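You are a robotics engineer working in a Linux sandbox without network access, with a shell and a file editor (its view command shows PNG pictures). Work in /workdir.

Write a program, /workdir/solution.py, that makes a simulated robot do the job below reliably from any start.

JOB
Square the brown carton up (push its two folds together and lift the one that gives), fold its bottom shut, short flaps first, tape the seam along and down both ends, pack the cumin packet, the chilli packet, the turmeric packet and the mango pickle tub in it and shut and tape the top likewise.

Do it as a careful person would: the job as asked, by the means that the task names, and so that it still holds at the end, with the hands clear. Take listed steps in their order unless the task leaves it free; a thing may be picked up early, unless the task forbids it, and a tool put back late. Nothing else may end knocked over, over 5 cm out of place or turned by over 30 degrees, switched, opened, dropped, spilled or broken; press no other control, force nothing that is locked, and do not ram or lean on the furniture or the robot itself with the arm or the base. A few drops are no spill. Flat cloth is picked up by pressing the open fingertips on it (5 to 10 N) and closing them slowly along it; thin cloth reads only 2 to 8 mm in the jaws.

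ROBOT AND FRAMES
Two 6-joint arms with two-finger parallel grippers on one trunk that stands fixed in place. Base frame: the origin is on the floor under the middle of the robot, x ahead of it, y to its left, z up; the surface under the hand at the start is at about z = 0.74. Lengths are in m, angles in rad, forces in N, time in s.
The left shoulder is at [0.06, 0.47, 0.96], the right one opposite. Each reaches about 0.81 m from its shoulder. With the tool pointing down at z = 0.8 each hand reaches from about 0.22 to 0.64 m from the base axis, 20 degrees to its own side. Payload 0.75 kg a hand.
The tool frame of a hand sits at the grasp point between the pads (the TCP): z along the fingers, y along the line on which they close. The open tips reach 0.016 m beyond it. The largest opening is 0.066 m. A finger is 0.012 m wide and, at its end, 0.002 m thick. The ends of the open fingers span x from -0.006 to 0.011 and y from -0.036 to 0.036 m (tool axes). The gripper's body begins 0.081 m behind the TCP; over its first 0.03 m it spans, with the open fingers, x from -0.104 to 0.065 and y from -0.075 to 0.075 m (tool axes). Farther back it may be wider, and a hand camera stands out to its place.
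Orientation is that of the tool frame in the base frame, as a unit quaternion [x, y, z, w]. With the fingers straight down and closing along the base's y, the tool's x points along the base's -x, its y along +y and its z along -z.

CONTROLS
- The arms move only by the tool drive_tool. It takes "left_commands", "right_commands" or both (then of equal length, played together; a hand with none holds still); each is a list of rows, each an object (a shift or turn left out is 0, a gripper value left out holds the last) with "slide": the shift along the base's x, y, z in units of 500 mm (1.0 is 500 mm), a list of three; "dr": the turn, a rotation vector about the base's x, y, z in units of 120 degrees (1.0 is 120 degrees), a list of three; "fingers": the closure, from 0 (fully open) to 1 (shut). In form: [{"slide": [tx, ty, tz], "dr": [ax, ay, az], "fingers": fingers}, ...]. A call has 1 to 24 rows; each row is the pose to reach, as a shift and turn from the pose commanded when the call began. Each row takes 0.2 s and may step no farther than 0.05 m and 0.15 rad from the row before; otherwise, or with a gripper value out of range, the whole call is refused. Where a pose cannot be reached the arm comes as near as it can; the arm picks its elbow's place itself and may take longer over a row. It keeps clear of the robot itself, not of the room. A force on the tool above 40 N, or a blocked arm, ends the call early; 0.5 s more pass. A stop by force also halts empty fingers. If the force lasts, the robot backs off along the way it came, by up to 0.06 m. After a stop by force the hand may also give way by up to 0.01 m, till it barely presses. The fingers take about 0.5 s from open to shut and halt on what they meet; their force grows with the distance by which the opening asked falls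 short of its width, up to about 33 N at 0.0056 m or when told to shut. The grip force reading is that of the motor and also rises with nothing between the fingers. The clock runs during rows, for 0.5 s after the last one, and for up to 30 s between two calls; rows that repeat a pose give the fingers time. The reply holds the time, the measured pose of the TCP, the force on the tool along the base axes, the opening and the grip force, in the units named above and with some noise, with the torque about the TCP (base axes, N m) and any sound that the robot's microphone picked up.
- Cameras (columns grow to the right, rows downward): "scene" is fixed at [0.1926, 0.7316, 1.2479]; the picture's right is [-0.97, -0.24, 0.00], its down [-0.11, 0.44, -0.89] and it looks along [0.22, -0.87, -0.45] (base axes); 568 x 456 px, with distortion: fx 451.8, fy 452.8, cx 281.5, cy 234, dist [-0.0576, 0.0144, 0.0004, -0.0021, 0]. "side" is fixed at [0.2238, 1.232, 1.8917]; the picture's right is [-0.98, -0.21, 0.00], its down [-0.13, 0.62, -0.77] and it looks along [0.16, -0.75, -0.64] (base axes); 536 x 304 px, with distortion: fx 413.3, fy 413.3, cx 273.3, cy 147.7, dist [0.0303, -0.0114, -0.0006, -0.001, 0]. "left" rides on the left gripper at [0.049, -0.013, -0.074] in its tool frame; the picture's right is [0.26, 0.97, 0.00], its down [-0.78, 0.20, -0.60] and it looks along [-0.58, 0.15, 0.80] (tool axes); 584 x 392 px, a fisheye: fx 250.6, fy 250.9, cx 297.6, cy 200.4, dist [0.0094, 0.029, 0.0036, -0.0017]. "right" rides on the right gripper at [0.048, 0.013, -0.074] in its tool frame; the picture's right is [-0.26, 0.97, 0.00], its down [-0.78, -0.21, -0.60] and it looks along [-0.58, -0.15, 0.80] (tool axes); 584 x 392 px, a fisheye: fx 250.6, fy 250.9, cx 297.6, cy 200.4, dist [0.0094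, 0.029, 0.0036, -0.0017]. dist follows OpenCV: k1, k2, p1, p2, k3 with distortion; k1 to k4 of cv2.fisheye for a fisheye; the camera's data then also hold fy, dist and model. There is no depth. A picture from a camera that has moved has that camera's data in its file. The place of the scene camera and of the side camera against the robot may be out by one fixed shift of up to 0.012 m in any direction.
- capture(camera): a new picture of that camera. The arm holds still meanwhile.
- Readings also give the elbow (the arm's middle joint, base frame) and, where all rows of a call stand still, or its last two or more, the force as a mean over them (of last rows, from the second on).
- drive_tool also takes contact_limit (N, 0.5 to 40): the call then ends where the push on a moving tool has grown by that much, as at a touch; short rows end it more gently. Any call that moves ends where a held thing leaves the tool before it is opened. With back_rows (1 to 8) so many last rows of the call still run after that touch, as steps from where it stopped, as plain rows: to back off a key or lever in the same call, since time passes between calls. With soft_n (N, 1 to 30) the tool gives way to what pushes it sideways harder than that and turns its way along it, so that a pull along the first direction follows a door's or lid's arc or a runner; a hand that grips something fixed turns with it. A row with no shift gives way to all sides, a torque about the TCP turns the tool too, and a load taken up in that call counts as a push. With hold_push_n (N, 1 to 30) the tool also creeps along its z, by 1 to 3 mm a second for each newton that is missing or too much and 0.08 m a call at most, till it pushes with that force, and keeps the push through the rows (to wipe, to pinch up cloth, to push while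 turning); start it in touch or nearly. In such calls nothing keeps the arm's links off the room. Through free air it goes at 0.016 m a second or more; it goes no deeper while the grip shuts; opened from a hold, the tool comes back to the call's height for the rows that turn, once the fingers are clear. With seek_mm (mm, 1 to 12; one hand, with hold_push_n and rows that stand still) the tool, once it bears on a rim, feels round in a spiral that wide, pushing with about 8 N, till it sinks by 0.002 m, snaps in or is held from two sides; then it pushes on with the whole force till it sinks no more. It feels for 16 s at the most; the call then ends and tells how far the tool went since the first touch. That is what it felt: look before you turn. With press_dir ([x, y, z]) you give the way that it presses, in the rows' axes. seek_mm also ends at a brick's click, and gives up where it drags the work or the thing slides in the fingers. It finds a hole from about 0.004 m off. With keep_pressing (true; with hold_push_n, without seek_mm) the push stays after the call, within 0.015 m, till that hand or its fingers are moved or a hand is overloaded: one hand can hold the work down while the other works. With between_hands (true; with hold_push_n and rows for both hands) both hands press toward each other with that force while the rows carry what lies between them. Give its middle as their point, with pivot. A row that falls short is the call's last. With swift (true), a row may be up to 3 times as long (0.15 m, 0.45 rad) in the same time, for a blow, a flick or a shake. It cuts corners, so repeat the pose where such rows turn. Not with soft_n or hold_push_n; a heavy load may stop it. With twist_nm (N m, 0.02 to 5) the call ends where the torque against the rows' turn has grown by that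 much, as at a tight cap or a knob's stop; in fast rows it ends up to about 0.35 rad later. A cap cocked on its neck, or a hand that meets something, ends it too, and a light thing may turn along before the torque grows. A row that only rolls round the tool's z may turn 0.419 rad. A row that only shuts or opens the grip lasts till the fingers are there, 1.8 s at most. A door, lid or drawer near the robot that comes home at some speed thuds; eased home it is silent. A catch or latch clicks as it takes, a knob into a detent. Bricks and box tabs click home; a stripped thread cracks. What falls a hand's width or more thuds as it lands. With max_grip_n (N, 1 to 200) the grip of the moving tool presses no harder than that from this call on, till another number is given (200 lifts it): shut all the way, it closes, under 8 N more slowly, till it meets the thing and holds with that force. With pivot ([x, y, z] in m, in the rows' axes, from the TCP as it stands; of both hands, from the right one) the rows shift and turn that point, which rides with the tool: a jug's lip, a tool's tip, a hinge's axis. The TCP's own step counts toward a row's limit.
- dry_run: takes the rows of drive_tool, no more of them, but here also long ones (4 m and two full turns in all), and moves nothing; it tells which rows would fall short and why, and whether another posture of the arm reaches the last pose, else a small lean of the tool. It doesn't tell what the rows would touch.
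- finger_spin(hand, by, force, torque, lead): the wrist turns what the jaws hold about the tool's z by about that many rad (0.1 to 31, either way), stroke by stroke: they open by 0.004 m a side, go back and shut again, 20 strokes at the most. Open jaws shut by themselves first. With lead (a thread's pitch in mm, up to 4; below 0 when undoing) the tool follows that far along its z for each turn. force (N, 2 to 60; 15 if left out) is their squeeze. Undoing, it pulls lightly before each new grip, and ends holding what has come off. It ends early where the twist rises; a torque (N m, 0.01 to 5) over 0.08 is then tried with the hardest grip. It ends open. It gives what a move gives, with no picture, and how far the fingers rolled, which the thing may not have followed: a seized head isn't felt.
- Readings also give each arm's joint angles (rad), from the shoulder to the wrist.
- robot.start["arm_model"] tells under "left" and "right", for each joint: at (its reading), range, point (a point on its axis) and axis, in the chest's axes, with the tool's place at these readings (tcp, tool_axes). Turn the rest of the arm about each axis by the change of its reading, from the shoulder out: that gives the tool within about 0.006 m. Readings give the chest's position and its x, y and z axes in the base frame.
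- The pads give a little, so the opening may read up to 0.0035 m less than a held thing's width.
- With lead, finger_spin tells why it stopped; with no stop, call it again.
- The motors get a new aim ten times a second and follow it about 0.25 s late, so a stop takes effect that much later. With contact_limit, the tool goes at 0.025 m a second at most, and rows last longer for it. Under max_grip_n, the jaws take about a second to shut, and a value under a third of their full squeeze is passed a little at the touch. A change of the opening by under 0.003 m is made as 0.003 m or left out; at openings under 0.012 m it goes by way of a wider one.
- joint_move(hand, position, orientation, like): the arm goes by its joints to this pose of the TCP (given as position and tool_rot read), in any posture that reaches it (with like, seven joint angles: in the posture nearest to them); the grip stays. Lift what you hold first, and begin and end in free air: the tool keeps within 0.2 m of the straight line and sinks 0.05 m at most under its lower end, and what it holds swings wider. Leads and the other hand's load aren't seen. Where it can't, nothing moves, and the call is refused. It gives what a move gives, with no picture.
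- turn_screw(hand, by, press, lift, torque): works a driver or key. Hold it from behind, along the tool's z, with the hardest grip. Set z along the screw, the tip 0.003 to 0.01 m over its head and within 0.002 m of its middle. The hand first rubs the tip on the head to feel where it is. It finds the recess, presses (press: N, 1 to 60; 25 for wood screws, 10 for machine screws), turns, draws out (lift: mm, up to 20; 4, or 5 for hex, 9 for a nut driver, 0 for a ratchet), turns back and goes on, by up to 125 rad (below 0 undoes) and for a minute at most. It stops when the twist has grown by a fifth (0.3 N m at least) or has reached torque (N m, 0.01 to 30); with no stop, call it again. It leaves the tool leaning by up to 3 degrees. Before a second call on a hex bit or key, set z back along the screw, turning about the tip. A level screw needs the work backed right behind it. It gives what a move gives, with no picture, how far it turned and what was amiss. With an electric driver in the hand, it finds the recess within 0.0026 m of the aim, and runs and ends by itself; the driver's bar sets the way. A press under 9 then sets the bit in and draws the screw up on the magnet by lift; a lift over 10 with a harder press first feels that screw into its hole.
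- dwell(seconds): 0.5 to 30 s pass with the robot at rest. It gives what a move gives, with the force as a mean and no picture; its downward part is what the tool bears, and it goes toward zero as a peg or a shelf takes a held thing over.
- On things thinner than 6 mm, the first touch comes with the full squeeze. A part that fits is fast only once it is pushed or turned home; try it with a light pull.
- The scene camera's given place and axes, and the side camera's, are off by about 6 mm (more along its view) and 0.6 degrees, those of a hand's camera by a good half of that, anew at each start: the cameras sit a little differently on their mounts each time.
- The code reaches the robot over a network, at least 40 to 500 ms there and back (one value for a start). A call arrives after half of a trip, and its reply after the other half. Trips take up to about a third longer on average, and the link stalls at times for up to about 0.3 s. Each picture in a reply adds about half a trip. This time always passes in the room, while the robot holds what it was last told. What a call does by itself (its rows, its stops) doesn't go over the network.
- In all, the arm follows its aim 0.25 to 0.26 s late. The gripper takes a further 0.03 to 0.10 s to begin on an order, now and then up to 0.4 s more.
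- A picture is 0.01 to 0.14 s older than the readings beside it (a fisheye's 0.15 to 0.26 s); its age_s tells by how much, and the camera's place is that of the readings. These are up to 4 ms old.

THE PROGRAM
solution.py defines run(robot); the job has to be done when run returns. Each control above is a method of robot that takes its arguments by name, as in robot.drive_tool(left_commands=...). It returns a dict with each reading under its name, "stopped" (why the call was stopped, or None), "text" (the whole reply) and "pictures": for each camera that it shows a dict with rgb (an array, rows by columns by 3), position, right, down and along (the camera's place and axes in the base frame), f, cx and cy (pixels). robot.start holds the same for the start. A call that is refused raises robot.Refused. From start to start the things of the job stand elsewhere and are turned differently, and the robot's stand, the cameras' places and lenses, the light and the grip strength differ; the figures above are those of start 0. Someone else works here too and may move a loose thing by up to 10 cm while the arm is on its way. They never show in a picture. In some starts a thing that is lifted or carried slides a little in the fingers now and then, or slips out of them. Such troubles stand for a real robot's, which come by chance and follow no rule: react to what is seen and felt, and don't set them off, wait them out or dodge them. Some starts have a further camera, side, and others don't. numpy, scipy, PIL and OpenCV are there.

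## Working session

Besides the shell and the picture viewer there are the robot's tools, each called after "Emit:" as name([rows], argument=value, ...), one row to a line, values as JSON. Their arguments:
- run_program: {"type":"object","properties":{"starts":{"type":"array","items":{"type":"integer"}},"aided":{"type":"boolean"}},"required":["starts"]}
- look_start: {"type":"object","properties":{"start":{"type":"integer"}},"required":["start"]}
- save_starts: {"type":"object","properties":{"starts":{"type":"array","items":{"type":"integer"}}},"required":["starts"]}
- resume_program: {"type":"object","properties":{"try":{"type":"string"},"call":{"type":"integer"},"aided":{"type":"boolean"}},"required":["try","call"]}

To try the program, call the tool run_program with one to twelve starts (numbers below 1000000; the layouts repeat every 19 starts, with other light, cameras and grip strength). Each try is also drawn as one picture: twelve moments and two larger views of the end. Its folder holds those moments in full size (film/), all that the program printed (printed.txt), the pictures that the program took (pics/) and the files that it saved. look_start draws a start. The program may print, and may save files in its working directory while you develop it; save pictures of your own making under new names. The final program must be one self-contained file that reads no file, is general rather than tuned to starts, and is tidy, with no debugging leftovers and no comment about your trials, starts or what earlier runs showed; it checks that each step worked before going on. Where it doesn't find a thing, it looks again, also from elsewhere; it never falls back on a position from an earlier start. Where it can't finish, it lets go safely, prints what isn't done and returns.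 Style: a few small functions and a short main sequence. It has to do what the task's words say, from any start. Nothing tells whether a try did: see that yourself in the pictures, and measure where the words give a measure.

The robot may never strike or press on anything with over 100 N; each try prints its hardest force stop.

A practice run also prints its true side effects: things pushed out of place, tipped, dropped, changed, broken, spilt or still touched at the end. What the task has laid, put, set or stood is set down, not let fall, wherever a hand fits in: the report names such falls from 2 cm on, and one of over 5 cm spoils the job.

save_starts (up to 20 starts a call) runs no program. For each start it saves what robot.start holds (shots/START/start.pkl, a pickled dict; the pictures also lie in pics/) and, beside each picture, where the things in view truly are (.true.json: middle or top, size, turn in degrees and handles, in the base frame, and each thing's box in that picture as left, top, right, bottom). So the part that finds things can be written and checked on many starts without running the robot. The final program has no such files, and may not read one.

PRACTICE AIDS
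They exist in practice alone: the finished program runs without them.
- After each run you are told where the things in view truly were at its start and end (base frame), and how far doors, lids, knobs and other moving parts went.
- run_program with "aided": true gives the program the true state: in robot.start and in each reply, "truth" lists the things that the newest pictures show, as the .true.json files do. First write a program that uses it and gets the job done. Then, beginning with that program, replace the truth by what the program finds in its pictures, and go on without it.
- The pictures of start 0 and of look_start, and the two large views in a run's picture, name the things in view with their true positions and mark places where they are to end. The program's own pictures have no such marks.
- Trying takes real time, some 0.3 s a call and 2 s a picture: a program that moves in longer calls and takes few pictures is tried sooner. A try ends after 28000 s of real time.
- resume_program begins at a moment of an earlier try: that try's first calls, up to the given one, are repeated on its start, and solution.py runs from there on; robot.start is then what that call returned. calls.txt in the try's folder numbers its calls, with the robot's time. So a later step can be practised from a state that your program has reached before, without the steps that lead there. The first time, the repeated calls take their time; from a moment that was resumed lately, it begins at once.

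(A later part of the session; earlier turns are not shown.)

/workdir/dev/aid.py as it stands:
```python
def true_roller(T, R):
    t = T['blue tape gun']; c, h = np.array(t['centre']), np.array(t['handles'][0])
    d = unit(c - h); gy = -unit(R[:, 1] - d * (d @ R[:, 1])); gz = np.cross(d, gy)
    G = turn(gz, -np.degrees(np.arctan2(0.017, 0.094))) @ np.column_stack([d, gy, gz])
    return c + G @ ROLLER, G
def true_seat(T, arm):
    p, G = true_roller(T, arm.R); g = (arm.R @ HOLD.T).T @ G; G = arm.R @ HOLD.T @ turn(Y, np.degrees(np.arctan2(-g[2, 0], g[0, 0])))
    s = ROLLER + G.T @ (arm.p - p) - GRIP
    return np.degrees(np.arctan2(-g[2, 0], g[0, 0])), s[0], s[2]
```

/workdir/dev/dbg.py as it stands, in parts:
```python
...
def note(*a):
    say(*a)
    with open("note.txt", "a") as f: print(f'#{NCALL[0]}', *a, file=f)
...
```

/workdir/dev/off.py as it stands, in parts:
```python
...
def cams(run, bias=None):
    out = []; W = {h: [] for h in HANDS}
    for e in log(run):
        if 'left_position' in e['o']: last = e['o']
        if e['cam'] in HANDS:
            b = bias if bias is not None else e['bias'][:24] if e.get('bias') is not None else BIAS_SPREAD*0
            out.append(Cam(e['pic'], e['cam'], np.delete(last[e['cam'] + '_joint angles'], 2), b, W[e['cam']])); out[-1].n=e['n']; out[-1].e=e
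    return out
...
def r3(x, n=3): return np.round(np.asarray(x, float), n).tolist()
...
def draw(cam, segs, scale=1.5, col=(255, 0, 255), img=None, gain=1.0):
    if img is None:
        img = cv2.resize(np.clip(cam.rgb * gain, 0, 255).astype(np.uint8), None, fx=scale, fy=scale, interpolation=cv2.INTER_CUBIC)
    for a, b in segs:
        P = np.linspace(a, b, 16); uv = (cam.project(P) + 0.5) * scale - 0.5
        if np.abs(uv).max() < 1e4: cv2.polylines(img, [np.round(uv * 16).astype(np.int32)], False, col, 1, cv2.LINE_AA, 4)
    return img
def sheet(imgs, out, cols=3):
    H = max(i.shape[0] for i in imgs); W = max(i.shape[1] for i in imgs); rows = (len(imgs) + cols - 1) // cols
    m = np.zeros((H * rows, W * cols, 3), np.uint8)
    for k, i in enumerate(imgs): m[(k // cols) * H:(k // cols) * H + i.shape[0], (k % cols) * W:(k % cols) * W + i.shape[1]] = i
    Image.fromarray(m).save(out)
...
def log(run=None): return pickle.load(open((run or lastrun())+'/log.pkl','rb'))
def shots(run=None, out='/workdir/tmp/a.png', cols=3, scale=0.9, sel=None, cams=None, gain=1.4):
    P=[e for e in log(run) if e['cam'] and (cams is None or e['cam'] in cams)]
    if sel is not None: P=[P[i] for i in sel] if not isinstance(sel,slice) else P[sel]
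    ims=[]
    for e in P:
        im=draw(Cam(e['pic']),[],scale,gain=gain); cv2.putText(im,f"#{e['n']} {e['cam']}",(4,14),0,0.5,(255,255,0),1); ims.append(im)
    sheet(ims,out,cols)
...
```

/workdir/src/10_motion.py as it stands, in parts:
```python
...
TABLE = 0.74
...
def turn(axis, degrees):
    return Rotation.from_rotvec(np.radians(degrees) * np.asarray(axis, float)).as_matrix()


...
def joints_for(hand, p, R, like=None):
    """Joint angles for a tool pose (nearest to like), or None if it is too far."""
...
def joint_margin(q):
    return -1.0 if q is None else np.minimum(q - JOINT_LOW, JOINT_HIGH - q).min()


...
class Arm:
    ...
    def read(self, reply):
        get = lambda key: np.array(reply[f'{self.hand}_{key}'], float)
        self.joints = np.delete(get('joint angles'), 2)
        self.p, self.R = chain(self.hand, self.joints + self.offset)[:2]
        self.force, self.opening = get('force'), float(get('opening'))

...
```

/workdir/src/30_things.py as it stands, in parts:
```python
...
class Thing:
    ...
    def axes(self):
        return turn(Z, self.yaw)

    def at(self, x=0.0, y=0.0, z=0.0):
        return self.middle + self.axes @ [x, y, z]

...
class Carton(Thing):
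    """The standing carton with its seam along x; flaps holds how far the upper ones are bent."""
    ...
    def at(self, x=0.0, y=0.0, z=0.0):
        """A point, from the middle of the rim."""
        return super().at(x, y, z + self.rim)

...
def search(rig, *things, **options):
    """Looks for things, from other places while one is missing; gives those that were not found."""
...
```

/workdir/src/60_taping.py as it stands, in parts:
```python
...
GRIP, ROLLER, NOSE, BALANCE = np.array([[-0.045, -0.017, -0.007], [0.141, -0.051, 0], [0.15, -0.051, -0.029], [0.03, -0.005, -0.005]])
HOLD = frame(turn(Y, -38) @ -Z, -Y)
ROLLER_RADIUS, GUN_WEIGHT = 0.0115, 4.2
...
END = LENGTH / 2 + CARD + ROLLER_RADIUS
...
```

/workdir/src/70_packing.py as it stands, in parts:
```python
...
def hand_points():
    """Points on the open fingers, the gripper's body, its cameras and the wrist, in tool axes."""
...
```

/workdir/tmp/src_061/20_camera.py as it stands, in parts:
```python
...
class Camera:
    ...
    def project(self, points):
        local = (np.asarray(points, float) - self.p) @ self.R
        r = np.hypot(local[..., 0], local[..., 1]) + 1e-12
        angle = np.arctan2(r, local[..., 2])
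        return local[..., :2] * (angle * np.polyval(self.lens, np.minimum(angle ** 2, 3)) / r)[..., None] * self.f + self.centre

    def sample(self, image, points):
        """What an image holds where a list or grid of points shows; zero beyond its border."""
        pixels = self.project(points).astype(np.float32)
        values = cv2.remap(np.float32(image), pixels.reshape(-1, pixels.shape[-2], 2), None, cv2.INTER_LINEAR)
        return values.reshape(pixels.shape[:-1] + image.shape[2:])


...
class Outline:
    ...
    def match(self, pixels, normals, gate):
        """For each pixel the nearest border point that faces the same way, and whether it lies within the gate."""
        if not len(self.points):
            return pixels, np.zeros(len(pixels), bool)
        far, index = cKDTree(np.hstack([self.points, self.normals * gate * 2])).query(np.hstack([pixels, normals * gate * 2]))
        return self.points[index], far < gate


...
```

```bash
cd /workdir && cat dev/tp.py | head -30; python3 dev/tp.py 065 2>&1 | cut -c1-260 | tail -40; awk '/^#(49[3-9]) /' runs/065_start240/say.txt | cut -c1-200
```

```text
# tp.py RUN... : the taping passes: commanded / measured / true roller (along, up), true lean, opening, sounds
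exec(open('/workdir/dev/off.py').read()); exec(open('/workdir/dev/aid.py').read())
for run in sorted(sum([glob.glob(f'/workdir/runs/{a}*') for a in sys.argv[1:] if a[0] == '0'], [])):
    print(run.split('/')[-1]); out = []; pend = ''
    for e in log(run):
        pend += e['o'].get('text', '').partition('heard:')[2].split('\n')[0].replace('rip', 'r').replace('snap', 'SNAP').replace(',', '').replace(' ', '')
        if 'state' not in e: continue
        snd, pend = pend, ''
        if 'right_commands' not in e['kw']: continue
        a = e['state']['right']
        if a['weight'] < 3:
            if out: print(' '.join(out)); out = []
            continue
        box = object.__new__(Carton); box.__dict__.update(pickle.loads(e['memo'])['job']['box'][1]); E = LENGTH / 2 + CARD + ROLLER_RADIUS
        def loc(p):
            l = box.axes.T @ (p - box.at(z=0.003 + ROLLER_RADIUS)); return np.array([abs(l[0]) - E, l[2], l[1]]) * 1000
        c, m = loc(a['aim'][0] + a['aim'][1] @ a['tip']), loc(a['p'] + a['R'] @ a['tip'])
        if abs(c[2]) > 35 or c[1] > 30 and not snd: continue
        s = f"#{e['n']}({c[0]:.0f},{c[1]:.0f})m({m[0]:.0f},{m[1]:.0f},{m[2]:.0f})"; T = e['TRUTH']
        if 'blue tape gun' in T and T['blue tape gun']['n'] >= e['n'] - 0 and 'back wall' in T:
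            f, b = T['brown carton'], T['back wall']; cc = (np.array(f['centre']) + b['centre']) / 2
            p, G = true_roller(T, a['R']); l = turn(Z, f['yaw']).T @ (p - cc); g = box.axes.T @ G
            s += f"t({(abs(l[0]) - E) * 1000:.0f},{(l[2] - HEIGHT / 2 - 0.014) * 1000:.0f},{l[1] * 1000:.0f})l{np.degrees(np.arctan2(g[0, 0], -g[2, 0])):.0f}c{((cc - box.middle) @ box.axes[:, 0]) * 1000:.0f}"
        out.append(s + f"o{a['opening'] * 1000 - 20:.0f}" + snd)
    if out: print(' '.join(out))
065_start229
#154(20,25)m(17,28,-11)t(14,27,7)l-0c-3o2 #156(18,-66)m(21,-67,-17)t(20,-68,15)l-9c-3o2 #157(12,-62)m(12,-64,-17)t(10,-66,13)l-9c-3o2 #158(-3,-18)m(-14,-14,-17)t(1,-22,12)l-3c-3o3rr #159(-5,-8)m(-17,1,-14)t(-5,-6,8)l-4c-3o3 #160(-18,2)m(-29,7,-11)t(-27,2,2)l-5
#436(20,25)m(17,31,-11)t(17,32,-1)l0c-3o2 #438(18,-66)m(18,-71,-22)t(18,-71,9)l-8c-3o2 #439(12,-62)m(13,-67,-20)t(13,-67,8)l-8c-3o2 #440(-3,-18)m(-16,-13,-19)t(0,-18,2)l-3c-3o3rr #441(-5,-8)m(-22,5,-14)t(-15,1,-1)l-6c-3o2 #442(-18,2)m(-30,8,-14)t(-29,6,-2)l-6c
065_start231
065_start232
#155(20,25)m(17,28,-9)t(13,29,6)l-1c-13o2 #157(18,-69)m(21,-69,-12)t(18,-66,10)l-9c-13o2 #158(12,-65)m(12,-69,-14)t(10,-66,12)l-9c-13o2 #159(-3,-21)m(-12,-18,-15)t(-1,-20,9)l-4c-13o2rrr #160(-5,-11)m(-18,-2,-9)t(-7,-5,3)l-4c-13o2r #161(-18,-1)m(-33,4,-7)t(-28,
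065_start233
#163(20,25)m(15,26,-12)t(17,28,6)l-0c-6o2 #165(18,-68)m(21,-69,-15)t(22,-68,9)l-8c-6o2 #166(12,-64)m(12,-68,-14)t(15,-68,8)l-8c-6o2 #167(-3,-20)m(-12,-16,-14)t(-1,-19,5)l-5c-6o2rr #168(-5,-10)m(-24,2,-8)t(-22,0,-2)l-8c-6o2r #169(-18,-0)m(-28,5,-9)t(-25,5,1)l-6
#438(20,25)m(18,28,-10)t(21,31,1)l0c-6o2 #440(18,-71)m(21,-73,-19)t(25,-69,8)l-8c-6o2 #441(12,-67)m(12,-71,-14)t(15,-66,5)l-8c-6o2 #442(-3,-23)m(-15,-13,-10)t(-0,-14,-2)l-5c-6o3rr #443(-5,-13)m(-33,8,-0)t(-29,11,-7)l-9c-6o2r #444(-18,-3)m(-31,5,-5)t(-26,6,-4)l
065_start234
#150(20,25)m(19,29,-12)t(20,25,16)l-1c-4o2 #152(18,-65)m(22,-61,-3)t(21,-64,9)l-9c-4o2 #153(12,-61)m(11,-70,-2)t(10,-74,8)l-9c-4o2 #154(-3,-17)m(-13,-13,-7)t(1,-22,12)l-4c-5o2rr #155(-5,-7)m(-20,6,-0)t(-8,-4,6)l-5c-5o2r #156(-18,3)m(-31,8,1)t(-28,2,3)l-6c-4o2 
065_start235
#150(20,25)m(19,29,-11)t(20,24,8)l-1c-4o2 #152(18,-66)m(18,-66,-10)t(17,-70,7)l-9c-4o2 #153(12,-62)m(13,-67,-13)t(12,-71,9)l-9c-4o2 #154(-3,-18)m(-15,-10,-13)t(0,-20,5)l-3c-4o3rr #155(-5,-8)m(-29,8,-8)t(-26,0,1)l-8c-4o2 #156(-18,2)m(-32,9,-7)t(-30,2,-0)l-7c-4o
#446(20,25)m(19,28,-10)t(20,24,1)l0c-5o2 #448(18,-66)m(17,-70,-12)t(19,-74,5)l-8c-5o2 #449(12,-62)m(12,-65,-9)t(14,-69,2)l-8c-5o2 #450(-3,-18)m(-13,-14,-8)t(1,-22,-3)l-3c-5o3rr #451(-5,-8)m(-18,2,-2)t(-8,-5,-5)l-5c-5o2 #452(-18,2)m(-30,7,-1)t(-28,0,-6)l-6c-5o2
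065_start237
#155(20,25)m(16,29,-10)t(20,31,9)l0c-2o2 #157(17,-72)m(19,-74,-17)t(22,-71,15)l-8c-2o2 #158(11,-68)m(12,-68,-13)t(17,-66,12)l-8c-2o2 #159(-4,-24)m(-13,-21,-15)t(-0,-25,11)l-5c-2o2rr #160(-6,-14)m(-19,-3,-9)t(-6,-5,8)l-5c-2o2 #161(-18,-4)m(-31,0,-8)t(-23,0,4)l-
#453(20,25)m(20,30,-10)t(25,33,-0)l0c-3o2 #455(18,-71)m(18,-76,-18)t(23,-73,8)l-8c-3o2 #456(12,-67)m(12,-70,-15)t(16,-67,6)l-8c-3o2 #457(-3,-23)m(-13,-17,-17)t(-0,-18,1)l-5c-3o2rr #458(-5,-13)m(-20,-3,-12)t(-6,-3,-1)l-5c-3o2 #459(-18,-3)m(-30,4,-11)t(-23,6,-3)
065_start239
#152(20,25)m(17,28,-13)t(15,29,8)l-1c-4o2 #154(18,-69)m(22,-71,-14)t(20,-70,9)l-8c-4o2 #155(12,-65)m(13,-66,-14)t(12,-65,10)l-8c-4o2 #156(-3,-21)m(-19,-16,-12)t(2,-22,5)l-2c-4o3rr #157(-5,-11)m(-20,-3,-9)t(-2,-9,-0)l-3c-4o3 #158(-18,-1)m(-32,3,-8)t(-32,2,-1)l-
#411(20,25)m(18,30,-11)t(20,33,7)l-0c-5o2 #413(18,-70)m(18,-71,-11)t(20,-68,9)l-8c-5o2 #414(12,-66)m(12,-72,-13)t(14,-69,8)l-9c-5o2 #415(-3,-22)m(-20,-15,-6)t(-0,-19,-3)l-2c-5o3rr #416(-5,-12)m(-22,-1,-2)t(-8,-5,-7)l-5c-5o3 #417(-18,-2)m(-30,5,-2)t(-28,4,-7)l-
065_start240
#151(20,25)m(17,28,-9)t(20,26,3)l0c-1o2 #153(18,-66)m(20,-67,-17)t(21,-68,10)l-9c-1o2 #154(12,-62)m(13,-66,-16)t(14,-68,8)l-8c-1o2 #155(-3,-18)m(-18,-14,-16)t(1,-22,6)l-3c-1o3r #156(-5,-8)m(-19,1,-12)t(-7,-5,4)l-5c-1o2r #157(-18,2)m(-31,6,-10)t(-27,1,2)l-6c-1o
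#436(20,25)m(19,30,-9)t(23,33,-0)l0c-3o2 #438(18,-69)m(15,-76,-19)t(22,-73,9)l-8c-3o2 #439(12,-65)m(14,-66,-13)t(17,-62,4)l-8c-3o2 #440(-3,-21)m(-18,-15,-12)t(0,-17,-2)l-3c-3o3r #441(-5,-11)m(-19,-1,-6)t(-12,-0,-8)l-7c-3o2 #442(-18,-1)m(-30,4,-8)t(-26,5,-6)l-7
#482(20,25)m(16,30,-9)t(20,32,0)l1c-1o2 #484(18,-69)m(17,-77,-18)t(19,-75,8)l-8c-1o2 #485(12,-65)m(14,-66,-14)t(17,-64,6)l-8c-1o2 #486(-3,-21)m(-19,-16,-13)t(1,-19,2)l-2c-1o3rr #487(-5,-11)m(-21,-0,-7)t(-9,-3,-4)l-5c-1o2 #488(-18,-1)m(-29,4,-7)t(-26,4,-4)l-6c-
#528(20,25)m(18,30,-9)t(19,34,2)l-0c-1o2 #530(18,-71)m(17,-78,-15)t(19,-76,9)l-8c-1o2 #531(12,-67)m(14,-67,-14)t(15,-64,6)l-8c-1o2 #532(-3,-23)m(-20,-17,-8)t(1,-21,-1)l-2c-1o3rr #533(-5,-13)m(-21,-3,-4)t(-9,-5,-5)l-5c-1o3 #534(-18,-3)m(-33,2,-5)t(-28,2,-4)l-6c
#574(20,25)m(18,31,-11)t(20,37,1)l-0c-1o2 #576(17,-73)m(19,-77,-15)t(21,-72,8)l-8c-1o2 #577(11,-69)m(10,-73,-13)t(13,-69,6)l-8c-1o2 #578(-4,-25)m(-20,-17,-11)t(0,-18,-2)l-2c-1o3rr #579(-6,-15)m(-21,-4,-6)t(-9,-3,-6)l-5c-1o2r #580(-18,-5)m(-30,1,-7)t(-26,4,-4)l
065_start242
#160(20,25)m(19,32,-10)t(22,34,13)l0c-2o2 #162(18,-71)m(24,-73,-10)t(26,-70,13)l-8c-2o2 #163(12,-67)m(7,-71,-6)t(8,-69,9)l-8c-2o2 #164(-3,-23)m(-15,-18,-7)t(-1,-21,10)l-4c-2o3rr #165(-5,-13)m(-18,-4,-1)t(-4,-7,3)l-4c-2o3 #166(-18,-3)m(-29,2,-1)t(-26,2,2)l-6c-2
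#445(20,25)m(22,32,-13)t(25,33,6)l-0c-3o2 #447(18,-68)m(19,-69,-10)t(20,-69,4)l-8c-3o2 #448(12,-64)m(12,-70,-10)t(15,-68,3)l-8c-3o2 #449(-3,-20)m(-16,-14,-6)t(-1,-16,-4)l-4c-3o3rr #450(-5,-10)m(-20,-1,-1)t(-6,-5,-8)l-5c-3o3 #451(-18,0)m(-30,7,0)t(-27,6,-11)l-6
#496(20,25)m(21,31,-12)t(21,35,11)l-0c-1o2 #498(18,-70)m(20,-75,-6)t(21,-71,3)l-8c-1o2 #499(12,-66)m(10,-70,-3)t(11,-66,1)l-8c-1o2 #500(-3,-22)m(-16,-19,-5)t(-1,-18,-0)l-3c-1o3rrr #501(-5,-12)m(-21,-5,-1)t(-4,-7,-4)l-3c-1o3 #502(-18,-2)m(-32,5,-1)t(-31,6,-8)l-
065_start243
#154(20,25)m(15,28,-12)t(22,25,11)l-0c-1o2 #156(18,-67)m(20,-68,-3)t(26,-72,1)l-8c-1o2 #157(12,-63)m(14,-67,-4)t(19,-71,2)l-8c-1o2 #158(-3,-19)m(-15,-15,-4)t(1,-21,-1)l-5c-1o2rr #159(-5,-9)m(-20,2,3)t(-6,-4,-5)l-6c-1o2 #160(-18,1)m(-28,7,4)t(-20,2,-9)l-6c-1o2 
#437(20,25)m(20,29,-11)t(25,26,6)l0c-2o2 #439(18,-68)m(19,-71,-2)t(22,-78,-11)l-8c-2o2 #440(12,-64)m(13,-66,-4)t(17,-74,-10)l-8c-2o2 #441(-3,-20)m(-17,-13,-2)t(1,-23,-13)l-4c-2o2rr #442(-5,-10)m(-19,-0,2)t(-0,-12,-18)l-4c-2o2 #443(-18,0)m(-30,10,4)t(-23,2,-21)
#483(20,25)m(19,26,-12)t(23,24,9)l-0c-0o2 #485(18,-68)m(16,-66,-3)t(20,-70,0)l-8c-0o2 #486(12,-64)m(15,-70,-5)t(18,-73,1)l-8c-0o2 #487(-3,-20)m(-16,-15,-5)t(0,-22,-3)l-4c-0o3rr #488(-5,-10)m(-19,0,2)t(-5,-7,-7)l-5c-0o2 #489(-18,0)m(-31,8,2)t(-26,3,-6)l-6c-0o2 
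065_start244
#493 939s hold_edge L[417,75,861] e[-2,1,-2] 1d F[3,1,19] o0 C[362,-61,792] 158 90   
#495 948s tape_near_end R[161,108,987] e[0,-2,-2] 1d F[2,-12,-2] o22 C[362,-61,792] 158 90   rip, rip, rip rip 
#496 951s tape_near_end R[140,116,954] e[1,-1,7] 1d F[2,-12,-1] o22 C[362,-61,792] 158 90   
#497 954s tape_near_end R[142,122,908] e[13,-2,7] 2d F[-2,-10,0] o24 C[362,-61,792] 158 90   rip, snap, rip 
#498 958s tape_near_end R[170,105,969] e[0,-1,3] 1d F[0,2,-11] o23 C[363,-61,792] 158 90   snap 
#499 960s tape_near_end R[182,100,1082] e[2,-1,4] 1d F[-1,2,-11] o23 C[363,-61,792] 158 90   
```

```bash
cd /workdir && python3 dev/tp.py 065 062 > tmp/tp.txt 2>&1; python3 - <<'E'
import re
for l in open('/workdir/tmp/tp.txt'):
    if l[0]!='#': name=l.strip()[-3:]; continue
    w=l.split(); k=[i for i,x in enumerate(w) if re.match(r'#\d+\(-6,',x)]
    if not k: print(name,'?', ' '.join(w[-3:])); continue
    f=lambda x: re.sub(r'c-?\d+','',re.sub(r'^#\d+','',x))
    print(name, w[0].split('(')[0], ' '.join(f(x) for x in w[k[-1]:k[-1]+3]), '| early SNAP' if 'SNAP' in ''.join(w[3:k[-1]]) else '')
E
```

```text
209 #148 (-6,0)m(-8,-2,4)t(-17,-0,-1)l58o2rrrrrr (5,-20)m(8,-17,5)t(2,-17,-1)l61o2 (-2,-56)m(-6,-53,10)t(2,-66,13)l60o3rr 
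209 ? #424(3,-21)m(6,-18,5)t(1,-16,-4)l61c-1o2 #425(-4,-57)m(-2,-53,12)t(1,-59,-10)l62c-1o2rr #426(27,-54)m(29,-52,5)t(32,-54,-4)l37c-1o2SNAPrSNAPrSNAP
209 ? #470(3,-21)m(2,-17,-2)t(-0,-15,1)l62c2o2 #471(-4,-57)m(-6,-51,7)t(1,-59,-2)l61c2o2rr #472(27,-54)m(23,-51,-3)t(34,-56,3)l36c3o2SNAPrSNAP
211 ? #165(7,-19)m(6,-17,1)t(1,-17,-6)l63c4o2 #166(0,-55)m(-2,-51,7)t(1,-62,-7)l63c5o2rr #167(30,-50)m(29,-46,2)t(36,-55,-5)l37c5o3SNAP
211 ? #408(6,-20)m(8,-13,-4)t(4,-13,-5)l63c4o2 #409(-1,-56)m(0,-50,2)t(1,-55,-13)l64c4o2rr #410(29,-51)m(33,-49,-7)t(37,-55,-3)l38c5o2SNAP
212 ? #171(9,-18)m(11,-16,-5)t(9,-19,1)l61c-1o2 #172(2,-54)m(-5,-51,2)t(2,-67,2)l61c-1o3rr #173(31,-49)m(30,-43,-4)t(43,-55,5)l35c-1o3SNAP
214 #185 (-6,-0)m(-2,-6,-1)t(-3,-8,0)l56o2SNAPrrrrr (5,-20)m(5,-21,-1)t(2,-23,-0)l61o2 (-2,-56)m(-4,-54,7)t(-0,-63,-3)l63o2rr 
214 ? #250(7,-19)m(8,-16,-2)t(5,-18,-9)l61c-4o2 #251(-0,-55)m(-1,-53,5)t(1,-60,-14)l63c-3o2r #252(29,-51)m(32,-47,-2)t(39,-54,-8)l37c-3o2rSNAP
216 ? #164(11,-17)m(10,-18,-13)t(0,-19,-0)l63c-4o2 #165(4,-53)m(4,-51,-3)t(0,-59,-5)l64c-2o2rr #166(32,-47)m(32,-42,-10)t(33,-53,0)l38c-2o2SNAP
217 ? #166(8,-18)m(10,-14,-5)t(6,-14,5)l61c-4o2 #167(1,-55)m(-1,-50,2)t(1,-57,-1)l63c-4o2rr #168(30,-49)m(32,-43,-5)t(37,-50,5)l37c-4o2SNAP
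217 ? #454(7,-19)m(6,-12,1)t(1,-12,3)l61c-5o2 #455(-0,-55)m(-0,-48,10)t(0,-54,-3)l63c-5o2rr #456(29,-51)m(30,-46,0)t(36,-51,6)l37c-5o2SNAP
218 ? #173(18,-13)m(18,-14,-34)t(6,-24,-0)l61c-1o2 #174(11,-50)m(3,-49,-24)t(1,-75,-11)l59c-1o3rr #175(37,-41)m(40,-39,-34)t(49,-61,-2)l33c-1o3SNAP
219 ? #170(3,-21)m(4,-22,-7)t(4,-20,-4)l61c-8o2 #171(-4,-57)m(-7,-56,1)t(1,-63,-11)l62c-8o2rr #172(27,-54)m(28,-51,-5)t(41,-55,-6)l36c-8o2SNAP
219 ? #430(3,-21)m(5,-18,-3)t(3,-15,-1)l61c-9o2 #431(-4,-57)m(-6,-53,3)t(2,-62,-1)l61c-9o3rr #432(27,-53)m(28,-52,-3)t(39,-56,1)l36c-9o3SNAPrSNAP
222 #151 (-6,-58)m(-6,-57,3)t(0,-61,-6)l63o2rr (25,-55)m(27,-52,-2)t(38,-54,-0)l37o2SNAP 
222 #414 (-6,-14)m(-20,-3,2)t(-8,-2,-18)l-5o2 (-18,-4)m(-29,2,1)t(-26,4,-20)l-6o2 (-75,-6)m(-67,-2,-3)t(-64,1,-14)l4o2rr 
226 ? #168(8,-18)m(8,-17,-7)t(7,-20,-4)l63c0o2 #169(1,-55)m(-3,-53,-1)t(-1,-61,-11)l64c1o2rr #170(30,-49)m(30,-48,-10)t(39,-56,-4)l38c1o2SNAP
226 ? #444(4,-20)m(5,-18,-9)t(7,-19,3)l61c-1o2 #445(-3,-56)m(-4,-51,-2)t(1,-56,-1)l64c-1o2rr #446(27,-53)m(27,-53,-10)t(34,-56,5)l38c-1o2SNAP
229 ? #168(10,-17)m(11,-17,-10)t(8,-21,2)l62c-2o2 #169(3,-54)m(-3,-52,-3)t(1,-65,-4)l63c-2o2rr #170(32,-48)m(34,-43,-8)t(43,-55,0)l37c-2o2SNAP
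229 ? #450(9,-18)m(11,-11,-12)t(6,-14,2)l62c-3o2 #451(2,-54)m(-2,-47,-4)t(3,-59,2)l62c-3o3rr #452(31,-48)m(29,-46,-13)t(40,-56,12)l36c-3o3SNAPrSNAP
232 #155 (-6,-0)m(-0,-7,-5)t(-4,-7,0)l57o2rrrrrr (5,-20)m(6,-21,-6)t(4,-22,0)l62o2 (-2,-56)m(-2,-56,3)t(1,-64,-8)l63o2rr 
233 #163 (-6,0)m(-3,-7,-9)t(-6,-6,2)l56o2rrrrr (5,-20)m(4,-17,-7)t(2,-17,-1)l62o2 (-1,-56)m(-7,-55,-1)t(0,-66,-5)l62o2rr 
233 ? #452(2,-21)m(4,-16,-2)t(3,-13,0)l61c-6o2 #453(-5,-57)m(-3,-50,8)t(2,-57,-8)l62c-6o2rr #454(26,-54)m(29,-51,-0)t(36,-53,0)l36c-6o2SNAP
234 ? #164(8,-19)m(9,-17,5)t(6,-16,-0)l61c-4o2 #165(1,-55)m(-2,-57,12)t(1,-63,-6)l62c-4o2rr #166(30,-50)m(33,-49,4)t(39,-53,-0)l36c-4o2SNAP
235 ? #164(7,-19)m(8,-19,-5)t(2,-19,-4)l62c-4o2 #165(-0,-55)m(-1,-53,6)t(1,-65,-14)l61c-4o2rr #166(29,-50)m(33,-46,-3)t(40,-56,-6)l35c-4o3SNAP
235 ? #460(8,-19)m(7,-14,4)t(1,-13,-3)l62c-5o2 #461(1,-55)m(-3,-46,13)t(3,-59,5)l61c-5o3rr #462(30,-50)m(30,-49,3)t(36,-56,2)l37c-4o2SNAPrSNAP
237 #155 (-6,-14)m(-19,-3,-9)t(-6,-5,8)l-5o2 (-18,-4)m(-31,0,-8)t(-23,0,4)l-6o2 (-75,-6)m(-69,-1,-5)t(-67,1,4)l3o2rr 
237 ? #467(2,-21)m(4,-15,-14)t(1,-15,9)l62c-3o2 #468(-5,-57)m(-3,-49,-4)t(2,-58,3)l62c-2o2rr #469(26,-54)m(28,-47,-11)t(36,-52,11)l37c-2o3SNAPrSNAP
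239 ? #166(6,-19)m(7,-21,-6)t(8,-21,-0)l61c-4o2 #167(-1,-56)m(-9,-56,1)t(2,-71,-3)l60c-4o3rr #168(29,-51)m(31,-49,-5)t(45,-57,3)l35c-4o3SNAP
239 #411 (-6,0)m(-3,-7,-8)t(-2,-6,3)l56o2rrrr (5,-20)m(7,-16,-4)t(8,-15,-1)l61o2 (-2,-56)m(-7,-51,3)t(3,-62,-5)l61o3rr 
240 ? #165(6,-20)m(6,-19,-8)t(1,-18,4)l61c-1o2 #166(-1,-56)m(-11,-54,-1)t(3,-75,8)l57c-1o4rr #167(29,-51)m(30,-48,-7)t(40,-58,-8)l34c-1o3SNAP
240 ? #450(3,-21)m(4,-16,-7)t(1,-13,-2)l61c-3o2 #451(-4,-57)m(-15,-50,2)t(5,-69,12)l56c-2o4rSNAPr #452(27,-54)m(26,-51,-6)t(35,-55,-12)l36c-2o3SNAP
240 ? #496(4,-20)m(4,-15,-4)t(3,-12,0)l61c-1o2 #497(-3,-56)m(-14,-51,2)t(3,-69,9)l57c-1o4rSNAPr #498(28,-53)m(27,-49,-4)t(42,-56,-1)l34c-1o3SNAP
240 ? #542(3,-21)m(5,-17,-5)t(4,-14,2)l61c-1o2 #543(-4,-57)m(-13,-52,1)t(3,-68,6)l57c-1o4rrSNAPr #544(27,-54)m(27,-52,-4)t(42,-57,-0)l34c-1o3SNAP
240 #574 (-6,-15)m(-21,-4,-6)t(-9,-3,-6)l-5o2r (-18,-5)m(-30,1,-7)t(-26,4,-4)l-6o2 (-75,-7)m(-69,-3,-6)t(-67,1,-2)l4o2rr 
242 ? #174(3,-21)m(3,-21,0)t(4,-17,-2)l62c-1o2 #175(-4,-57)m(-7,-55,10)t(1,-60,-12)l63c-0o2rr #176(27,-54)m(25,-51,2)t(36,-53,-5)l37c-0o3SNAP
242 #445 (-6,-0)m(-4,-6,-5)t(-5,-3,1)l56o2rrrrr (5,-20)m(7,-13,-1)t(4,-11,-2)l61o2 (-2,-56)m(-4,-52,4)t(1,-58,-2)l62o2rr 
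242 ? #510(3,-21)m(4,-14,-2)t(6,-10,-1)l62c-1o2 #511(-4,-57)m(-6,-52,3)t(2,-54,-6)l63c-1o2rr #512(26,-54)m(29,-51,-4)t(37,-50,1)l38c-1o2SNAP
243 ? #168(3,-21)m(7,-20,-0)t(0,-19,-4)l61c-1o2 #169(-4,-57)m(-8,-54,6)t(2,-70,7)l58c-0o3rr #170(26,-54)m(28,-51,1)t(35,-57,-3)l35c0o2SNAP
243 ? #451(9,-18)m(13,-13,-9)t(1,-15,-0)l61c-3o2 #452(2,-54)m(-3,-49,-3)t(3,-69,15)l57c-2o3r #453(31,-49)m(33,-46,-10)t(42,-58,23)l34c-2o3SNAP
243 #483 (-6,0)m(-1,-6,6)t(-7,-3,1)l56o2rrrr (5,-20)m(7,-15,9)t(2,-12,-2)l61o2 (-2,-56)m(-4,-48,19)t(4,-60,3)l60o3rr 
```

```bash
cd /workdir && sed "s/o{a\['opening'\] \* 1000 - 20:.0f}/o{a['opening'] * 1000 - 20:.1f}/" dev/tp.py > dev/tp2.py && python3 dev/tp2.py 065 062 > tmp/tp.txt 2>&1; python3 - <<'E'
import re
rows=[]
for l in open('/workdir/tmp/tp.txt'):
    if l[0]!='#': name=l.strip()[-3:]; continue
    w=l.split()
    for i,x in enumerate(w):
        m=re.match(r'#\d+\((-?\d+),(-5\d)\)m\((-?\d+),(-?\d+),-?\d+\)t\((-?\d+),(-?\d+),-?\d+\)l(\d+)c-?\d+o([\d.]+)(.*)',x)
        if m and int(m[7])>50: rows.append((int(m[7]),name,'sink',int(m[1])-int(m[3]),'up',int(m[6]),'open',re.search(r'o([\d.]+)',w[i-1])[1],m[8],m[9]))
for r in sorted(rows): print(*r)
E
```

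```text
56 240 sink 11 up -69 open 1.8 4.2 rSNAPr
57 240 sink 9 up -68 open 1.8 3.8 rrSNAPr
57 240 sink 10 up -75 open 1.8 3.8 rr
57 240 sink 11 up -69 open 1.8 3.8 rSNAPr
57 243 sink 5 up -69 open 1.9 3.4 r
58 243 sink 4 up -70 open 1.9 3.4 rr
59 218 sink 8 up -75 open 1.8 3.3 rr
59 240 sink 9 up -63 open 1.8 3.4 rSNAPr
60 209 sink 4 up -66 open 1.8 2.8 rr
60 239 sink 8 up -71 open 1.9 2.8 rr
60 243 sink 2 up -60 open 1.9 2.8 rr
61 209 sink 2 up -59 open 1.8 2.4 rr
61 212 sink 7 up -67 open 1.8 2.8 rr
61 219 sink 2 up -62 open 1.8 2.7 rr
61 235 sink 1 up -65 open 1.7 2.3 rr
61 235 sink 4 up -59 open 1.7 2.6 rr
61 237 sink 4 up -67 open 1.7 2.4 rr
61 239 sink 5 up -62 open 1.9 2.6 rr
62 209 sink -2 up -59 open 1.8 2.4 rr
62 219 sink 3 up -63 open 1.8 2.2 rr
62 229 sink 4 up -59 open 2.0 2.7 rr
62 233 sink -2 up -57 open 1.8 2.4 rr
62 233 sink 6 up -66 open 1.8 2.4 rr
62 234 sink 3 up -63 open 1.7 2.0 rr
62 237 sink -2 up -58 open 1.7 2.4 rr
62 242 sink 2 up -58 open 1.8 2.4 rr
63 211 sink 2 up -62 open 1.8 2.2 rr
63 214 sink 1 up -60 open 1.8 2.1 r
63 214 sink 2 up -63 open 1.8 2.4 rr
63 217 sink 0 up -54 open 1.8 2.1 rr
63 217 sink 2 up -57 open 1.8 2.1 rr
63 222 sink -1 up -53 open 1.7 2.0 rr
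63 222 sink 0 up -61 open 1.7 2.0 rr
63 229 sink 6 up -65 open 2.0 2.3 rr
63 232 sink 0 up -64 open 1.8 2.0 rr
63 242 sink 2 up -54 open 1.8 2.1 rr
63 242 sink 3 up -60 open 1.8 2.4 rr
64 211 sink -1 up -55 open 1.8 2.2 rr
64 216 sink 0 up -59 open 1.8 2.1 rr
64 226 sink 1 up -56 open 1.8 2.2 rr
64 226 sink 4 up -61 open 1.8 2.0 rr
```

```bash
cd /workdir && cat > tmp/t.py <<'E'
exec(open('/workdir/dev/off.py').read())
for yaw,mx,my in ((-25,0.385,-0.05),(-20,0.37,0.0),(-30,0.4,0.04),(-20,0.37,-0.1)):
  box=Carton(np.array([mx,my,TABLE]),yaw,True)
  for lean in (66,68,70,72):
    G = box.axes @ turn(Y, -lean) @ np.column_stack([-Z, X, -Y]); o=box.at(z=0.003+ROLLER_RADIUS)
    p=o+box.axes@[0.002-END,0,-0.056]+G@(GRIP-ROLLER); R=G@HOLD
    P=p+hand_points()@R.T; k=P[:,2].argmin(); q=joints_for('right',p,R)
    tail=p+G@(np.array([-0.153,-0.028,0])-GRIP)
    print(yaw,lean,r3(p),'low',r3(P[k]),'tail',r3(tail),'margin',r3(joint_margin(q),2),r3(q,2))
E
python3 tmp/t.py
```

```text
-25 66 [0.14, 0.072, 0.908] low [0.063, 0.033, 0.847] tail [0.043, 0.109, 0.942] margin 0.55 [1.77, 0.67, 1.63, -1.59, 1.17, 1.03]
-25 68 [0.136, 0.074, 0.903] low [0.061, 0.034, 0.839] tail [0.039, 0.111, 0.933] margin 0.52 [1.78, 0.7, 1.62, -1.6, 1.19, 1.02]
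-25 70 [0.133, 0.075, 0.897] low [0.06, 0.034, 0.832] tail [0.035, 0.113, 0.924] margin 0.49 [1.78, 0.73, 1.6, -1.61, 1.22, 1.01]
-25 72 [0.13, 0.077, 0.891] low [0.059, 0.035, 0.824] tail [0.031, 0.115, 0.914] margin 0.47 [1.79, 0.75, 1.58, -1.62, 1.24, 1.0]
-20 66 [0.115, 0.1, 0.908] low [0.041, 0.055, 0.847] tail [0.016, 0.129, 0.942] margin 0.51 [1.79, 0.71, 1.55, -1.61, 1.12, 0.98]
-20 68 [0.111, 0.102, 0.903] low [0.04, 0.055, 0.839] tail [0.011, 0.131, 0.933] margin 0.48 [1.8, 0.74, 1.53, -1.62, 1.15, 0.98]
-20 70 [0.108, 0.103, 0.897] low [0.039, 0.056, 0.832] tail [0.007, 0.132, 0.924] margin 0.45 [1.81, 0.77, 1.52, -1.63, 1.17, 0.97]
-20 72 [0.105, 0.104, 0.891] low [0.038, 0.056, 0.824] tail [0.003, 0.134, 0.914] margin 0.43 [1.82, 0.79, 1.5, -1.65, 1.2, 0.96]
-30 66 [0.166, 0.183, 0.908] low [0.086, 0.151, 0.847] tail [0.073, 0.229, 0.942] margin 0.15 [1.69, 1.07, 0.81, -1.41, 1.21, 0.58]
-30 68 [0.163, 0.185, 0.903] low [0.085, 0.152, 0.839] tail [0.069, 0.231, 0.933] margin 0.11 [1.7, 1.11, 0.78, -1.43, 1.23, 0.56]
-30 70 [0.16, 0.187, 0.897] low [0.084, 0.152, 0.832] tail [0.065, 0.233, 0.924] margin 0.08 [1.71, 1.14, 0.74, -1.44, 1.24, 0.54]
-30 72 [0.157, 0.188, 0.891] low [0.083, 0.153, 0.824] tail [0.062, 0.235, 0.914] margin 0.04 [1.71, 1.18, 0.69, -1.46, 1.26, 0.51]
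-20 66 [0.115, 0.0, 0.908] low [0.041, -0.045, 0.847] tail [0.016, 0.029, 0.942] margin 0.73 [1.85, 0.49, 2.0, -1.67, 1.18, 1.23]
-20 68 [0.111, 0.002, 0.903] low [0.04, -0.045, 0.839] tail [0.011, 0.031, 0.933] margin 0.7 [1.86, 0.52, 1.99, -1.67, 1.21, 1.23]
-20 70 [0.108, 0.003, 0.897] low [0.039, -0.044, 0.832] tail [0.007, 0.032, 0.924] margin 0.67 [1.87, 0.55, 1.97, -1.68, 1.23, 1.22]
-20 72 [0.105, 0.004, 0.891] low [0.038, -0.044, 0.824] tail [0.003, 0.034, 0.914] margin 0.63 [1.88, 0.59, 1.96, -1.68, 1.26, 1.21]
```

```bash
cd /workdir && cat > tmp/t.py <<'E'
exec(open('/workdir/dev/off.py').read())
for run in sorted(glob.glob('/workdir/runs/06[25]_*')):
    f=[e['o']['right_gripper_force'] for e in log(run) if 'state' in e and e['state']['right']['weight']>3 and 'right_gripper_force' in e['o']]
    if f: print(run[-3:], r3(np.percentile(f,[5,50,95]),1), end='; ')
E
python3 tmp/t.py
```

```text
209 [32.5, 33.0, 33.4]; 211 [31.5, 32.1, 32.6]; 212 [25.6, 26.0, 26.4]; 214 [32.5, 32.9, 33.4]; 216 [32.5, 33.0, 33.3]; 217 [32.6, 32.9, 33.3]; 218 [21.5, 22.0, 22.5]; 219 [31.6, 32.0, 32.6]; 222 [32.4, 33.0, 33.5]; 226 [32.5, 33.0, 33.4]; 229 [25.5, 26.1, 26.5]; 232 [32.6, 32.9, 33.3]; 233 [32.6, 33.0, 33.4]; 234 [32.8, 33.0, 33.5]; 235 [32.6, 33.1, 33.5]; 237 [31.5, 32.0, 32.4]; 239 [23.6, 24.0, 24.5]; 240 [24.6, 25.0, 25.5]; 242 [29.6, 30.0, 30.5]; 243 [32.6, 32.9, 33.5]; 
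```

```bash
cd /workdir && for s in 242 243; do sed -n '/===== 6/,$p' runs/065_start$s/note.txt | cut -c1-120 | grep -v "tape ok"; done; grep -h SIGHT runs/06[25]_*/note.txt | awk '{print $3, $NF}' | sort | tr '\n' ';'
```

```text
#428 ===== 6 tape the top 828s
#446 SIGHT 0.98 seen [0,0,-2] true [0,0,-3] roller err [0,0,1]
#449 tape_far_end  rip, rip 
#452 tape_far_end  rip, rip 
#453 SIGHT 0.95 seen [2,1,-3] true [2,0,-4] roller err [-1,0,-1]
#458 tape_near_end  rip, rip, rip, rip rip 
#460 tape_near_end  rip, rip 
#461 tape_near_end  snap, rip, snap, rip, snap 
#474 carton ok [0.96, 0.98] [396,21,-22] vs expected [-2,2,1] err [3,3,1] [90,90,90,90]  
#476 seam_is_taped True
#476   contrast [0.7, 0.71, 0.69, 0.65, 0.66, 0.68, 0.72]
#479 ends_are_taped False
#479   contrast [0.56, 0.49, 0.04, 0.03]
#497 SIGHT 1.0 seen [-1,2,-2] true [-1,3,-3] roller err [0,0,1]
#500 tape_far_end  rip, rip, rip 
#503 tape_far_end  rip, rip 
#504 SIGHT 0.95 seen [2,3,-3] true [2,2,-5] roller err [-1,0,-2]
#509 tape_near_end  rip, rip, rip rip 
#511 tape_near_end  rip, rip 
#512 tape_near_end  snap 
#525 carton ok [0.96, 0.97] [397,20,-22] vs expected [0,0,0] err [3,3,1] [90,90,90,90]  
#527 seam_is_taped True
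#527   contrast [0.71, 0.72, 0.72, 0.67, 0.66, 0.71, 0.74]
#530 ends_are_taped True
#530   contrast [0.52, 0.48, 0.06, 0.06]
#531 ===== END 1060s
#420 ===== 6 tape the top 767s
#438 SIGHT 0.92 seen [-1,-1,-4] true [2,-5,-1] roller err [-4,0,15]
#441 tape_far_end  rip, rip 
#445 SIGHT 0.96 seen [5,-3,-5] true [5,-7,-3] roller err [-4,0,2]
#450 tape_near_end  snap 
#452 tape_near_end  rip 
#453 tape_near_end  snap 
#466 carton ok [0.93, 0.91] [394,13,-24] vs expected [-1,2,-1] err [2,2,1] [90,90,90,90]  bt=53 ft=42
#484 SIGHT 0.89 seen [-1,0,-5] true [0,-4,0] roller err [-3,0,6]
#487 tape_far_end  rip, rip 
#490 tape_far_end  rip, rip 
#491 SIGHT 0.91 seen [-2,-1,-1] true [0,-5,-1] roller err [-4,0,6]
#496 tape_near_end  rip, rip, rip rip 
#498 tape_near_end  rip, rip 
#499 tape_near_end  snap, rip, snap 
#512 carton ok [0.96, 0.97] [393,13,-24] vs expected [0,1,0] err [2,2,0] [90,90,90,90]  
#514 seam_is_taped True
#514   contrast [0.66, 0.68, 0.69, 0.67, 0.66, 0.68, 0.72]
#517 ends_are_taped True
#517   contrast [0.59, 0.52, 0.17, 0.16]
#518 ===== END 982s
0.67 [-2,0,12];0.71 [-1,0,-6];0.81 [-2,0,10];0.84 [6,0,3];0.86 [0,0,-6];0.86 [0,0,2];0.87 [-2,0,3];0.87 [-2,0,8];0.87 [1,0,7];0.88 [-1,0,-5];0.88 [-1,0,2];0.88 [-6,0,3];0.89 [-3,0,6];0.9 [0,0,-2];0.9 [0,0,2];0.9 [0,0,6];0.91 [-2,0,4];0.91 [-4,0,-4];0.91 [-4,0,1];0.91 [-4,0,6];0.92 [-1,0,-4];0.92 [-1,0,4];0.92 [-1,0,5];0.92 [-4,0,15];0.92 [1,0,5];0.93 [-1,0,-1];0.93 [-1,0,4];0.93 [-2,0,-3];0.93 [-3,0,5];0.93 [0,0,0];0.94 [-3,0,-4];0.94 [-3,0,1];0.94 [-4,0,-4];0.94 [-4,0,6];0.94 [-6,0,4];0.94 [0,0,-3];0.94 [0,0,-3];0.94 [0,0,1];0.94 [0,0,1];0.95 [-1,0,-1];0.95 [-1,0,-1];0.95 [-1,0,-2];0.95 [-1,0,5];0.95 [-2,0,1];0.95 [-2,0,5];0.95 [-3,0,-2];0.95 [0,0,5];0.95 [1,0,2];0.96 [-1,0,2];0.96 [-1,0,7];0.96 [-4,0,2];0.96 [1,0,-3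];0.96 [1,0,2];0.96 [1,0,2];0.97 [-1,0,-3];0.97 [-1,0,2];0.97 [-2,0,-1];0.97 [0,0,3];0.97 [1,0,-1];0.97 [1,0,-1];0.97 [1,0,-3];0.98 [0,0,-1];0.98 [0,0,-6];0.98 [0,0,0];0.98 [0,0,1];0.98 [0,0,1];0.98 [0,0,1];0.98 [1,0,-3];0.98 [1,0,3];0.99 [-2,0,4];0.99 [-4,0,5];0.99 [0,0,1];0.99 [1,0,5];1.0 [-1,0,-1];1.0 [-1,0,4];1.0 [-2,0,-1];1.0 [-2,0,0];1.0 [-3,0,-1];1.0 [-3,0,-3];1.0 [-5,0,2];1.0 [0,0,-4];1.0 [0,0,-5];1.0 [0,0,1];1.0 [1,0,7];
```

```bash
cd /workdir && grep -h -A1 ends_are_taped runs/065*/note.txt | grep contrast | cut -d'[' -f2 | tr '\n' ' '; cat > tmp/t.py <<'E'
exec(open('/workdir/dev/off.py').read())
ims=[]
for s in (242,229,239,243):
    run=f'/workdir/runs/065_start{s}'
    ns=[int(l.split()[0][1:]) for l in open(run+'/note.txt') if 'ends_are_taped' in l]
    C={c.n:c for c in cams(run)}
    for n in ns[:2]:
        c=C[n]; box = object.__new__(Carton); e=[e for e in log(run) if e['n']<=n and 'memo' in e][-1]; box.__dict__.update(pickle.loads(e['memo'])['job']['box'][1])
        u=np.int32(c.project(box.at(0.1085,0,-0.02))); im=draw(c,[],1.0,gain=1.5)[max(u[1]-70,0):u[1]+70,u[0]-90:u[0]+90]
        im=cv2.resize(im,None,fx=1.6,fy=1.6,interpolation=cv2.INTER_CUBIC); cv2.putText(im,f'{s} {n}',(3,12),0,0.5,(255,255,0),1); ims.append(im)
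sheet(ims,'/workdir/tmp/a.png',4)
E
python3 tmp/t.py
```

```text
1.04, 1.07, 0.45, 0.4] 0.58, 0.55, 0.2, 0.14] 1.12, 1.12, 0.32, 0.3] 1.15, 1.15, 0.45, 0.4] 0.65, 0.61, 0.16, 0.15] 1.17, 1.13, 0.2, 0.17] 1.32, 1.17, 0.16, 0.12] 0.57, 0.51, 0.07, 0.04] 1.04, 1.05, 0.38, 0.38] 0.62, 0.58, 0.06, 0.04] 1.12, 1.13, 0.41, 0.36] 0.62, 0.56, 0.18, 0.16] 1.1, 1.12, 0.41, 0.4] 1.16, 1.2, 0.28, 0.25] 0.56, 0.49, 0.04, 0.03] 0.52, 0.48, 0.06, 0.06] 1.15, 1.16, 0.43, 0.36] 0.59, 0.52, 0.17, 0.16] 
```

View /workdir/tmp/a.png

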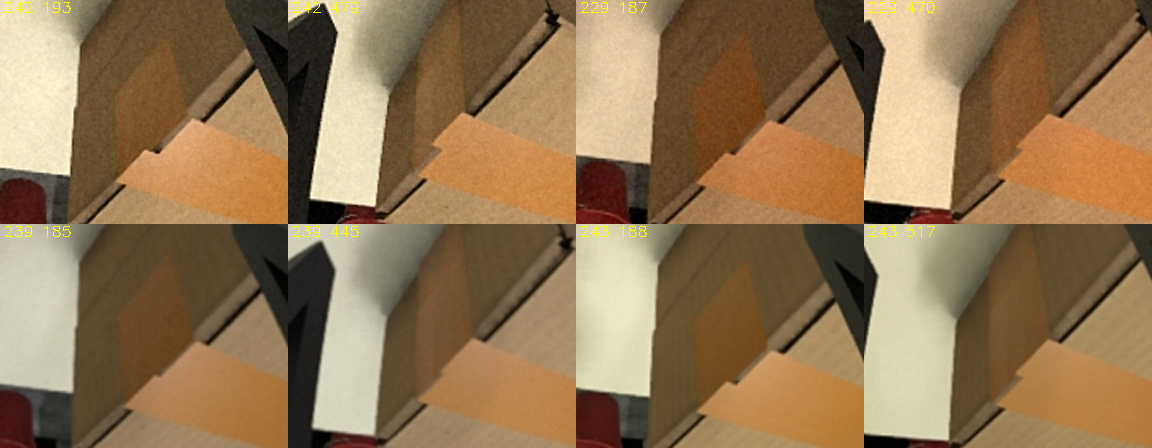

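```bash
cd /workdir && cat > tmp/t.py <<'E'
exec(open('/workdir/dev/off.py').read())
for run in sorted(glob.glob('/workdir/runs/06[25]_*')):
    ns=[int(l.split()[0][1:]) for l in open(run+'/note.txt') if 'ends_are_taped' in l]
    if not ns: continue
    C={c.n:c for c in cams(run)}; L=log(run); s=run[-3:]
    for n in ns:
        c=C[n]; box = object.__new__(Carton); e=[e for e in L if e['n']<=n and 'memo' in e][-1]; box.__dict__.update(pickle.loads(e['memo'])['job']['box'][1])
        im=np.dstack([c.tint,np.log(c.light+4)])
        def con(up,ys=(-0.052,0,0.052)):
            spots = [[box.at(0.1085, y + d, up) for d in np.linspace(-0.008, 0.008, 9)] for y in ys]
            return np.array([-0.5,1,-0.5])@np.median(c.sample(im,spots),1)
        s+=f' {"T" if box.upright else "B"}'+str(r3(con(-0.015),2))+str(r3(con(-0.025),2))+' neg'+str(r3(con(-0.088),2))
    print(s.replace(', ',' '))
E
python3 tmp/t.py
```

```text
209 B[0.37 0.03 0.18][0.35 0.03 0.18] neg[-0.01 -0.02 0.02] T[0.09 -0.08 0.21][0.1 -0.07 0.21] neg[0.14 -0.04 0.25]
211 B[0.47 0.15 0.19][0.43 0.13 0.19] neg[0.01 0.01 -0.03] T[0.13 -0.03 0.18][0.12 -0.04 0.21] neg[0.18 0.0 0.2]
212 B[0.35 0.04 0.18][0.29 0.02 0.19] neg[-0.01 -0.01 0.03]
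214 B[0.41 0.08 0.18][0.35 0.06 0.18] neg[0.01 -0.0 -0.01]
216 B[0.21 -0.02 0.17][0.15 -0.06 0.2] neg[0.01 0.0 -0.0]
217 B[0.38 0.09 0.14][0.33 0.04 0.17] neg[-0.0 0.01 0.01] T[0.13 -0.05 0.17][0.13 -0.05 0.18] neg[0.07 -0.06 0.29]
218 B[0.42 0.03 0.19][0.4 0.02 0.19] neg[-0.02 -0.02 -0.01]
219 B[0.37 0.08 0.17][0.31 0.03 0.19] neg[0.01 0.01 0.01] T[0.2 -0.06 0.16][0.19 -0.04 0.15] neg[0.1 -0.02 0.21]
222 B[0.58 0.24 0.18][0.52 0.18 0.19] neg[-0.01 0.01 0.0] T[0.16 -0.04 0.17][0.15 -0.04 0.19] neg[0.09 -0.02 0.25]
226 B[0.42 0.04 0.17][0.35 0.01 0.2] neg[-0.01 0.0 0.0] T[0.11 -0.07 0.18][0.12 -0.07 0.19] neg[0.12 -0.04 0.23]
229 B[0.45 0.09 0.16][0.4 0.05 0.18] neg[0.03 0.06 -0.02] T[0.2 -0.03 0.17][0.14 -0.04 0.18] neg[0.24 0.03 0.18]
232 B[0.32 0.01 0.18][0.3 -0.01 0.19] neg[0.01 -0.02 -0.01]
233 B[0.45 0.07 0.19][0.4 0.05 0.17] neg[0.01 -0.02 -0.03] T[0.16 -0.06 0.16][0.15 -0.04 0.19] neg[0.06 -0.07 0.23]
234 B[0.2 -0.03 0.16][0.17 -0.03 0.17] neg[-0.01 0.0 0.0]
235 B[0.16 -0.04 0.19][0.12 -0.06 0.21] neg[-0.01 0.0 0.01] T[0.07 -0.07 0.26][0.04 -0.09 0.27] neg[0.12 -0.02 0.12]
237 B[0.38 0.01 0.18][0.38 0.03 0.18] neg[0.01 -0.02 -0.0] T[0.06 -0.08 0.24][0.04 -0.08 0.24] neg[0.21 -0.03 0.16]
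239 B[0.41 0.06 0.17][0.36 0.05 0.17] neg[-0.0 -0.01 0.01] T[0.18 -0.05 0.2][0.16 -0.05 0.19] neg[0.11 -0.04 0.25]
240 B[0.41 0.1 0.18][0.4 0.07 0.19] neg[0.0 -0.01 -0.01]
242 B[0.28 0.0 0.18][0.25 -0.01 0.2] neg[-0.04 -0.02 0.04] T[0.04 -0.1 0.2][0.03 -0.1 0.23] neg[0.05 -0.03 0.26] T[0.06 -0.14 0.23][0.06 -0.07 0.24] neg[0.0 -0.11 0.29]
243 B[0.43 0.08 0.18][0.36 0.05 0.19] neg[0.01 -0.0 -0.01] T[0.17 -0.04 0.18][0.16 -0.05 0.17] neg[0.13 -0.04 0.23]
```

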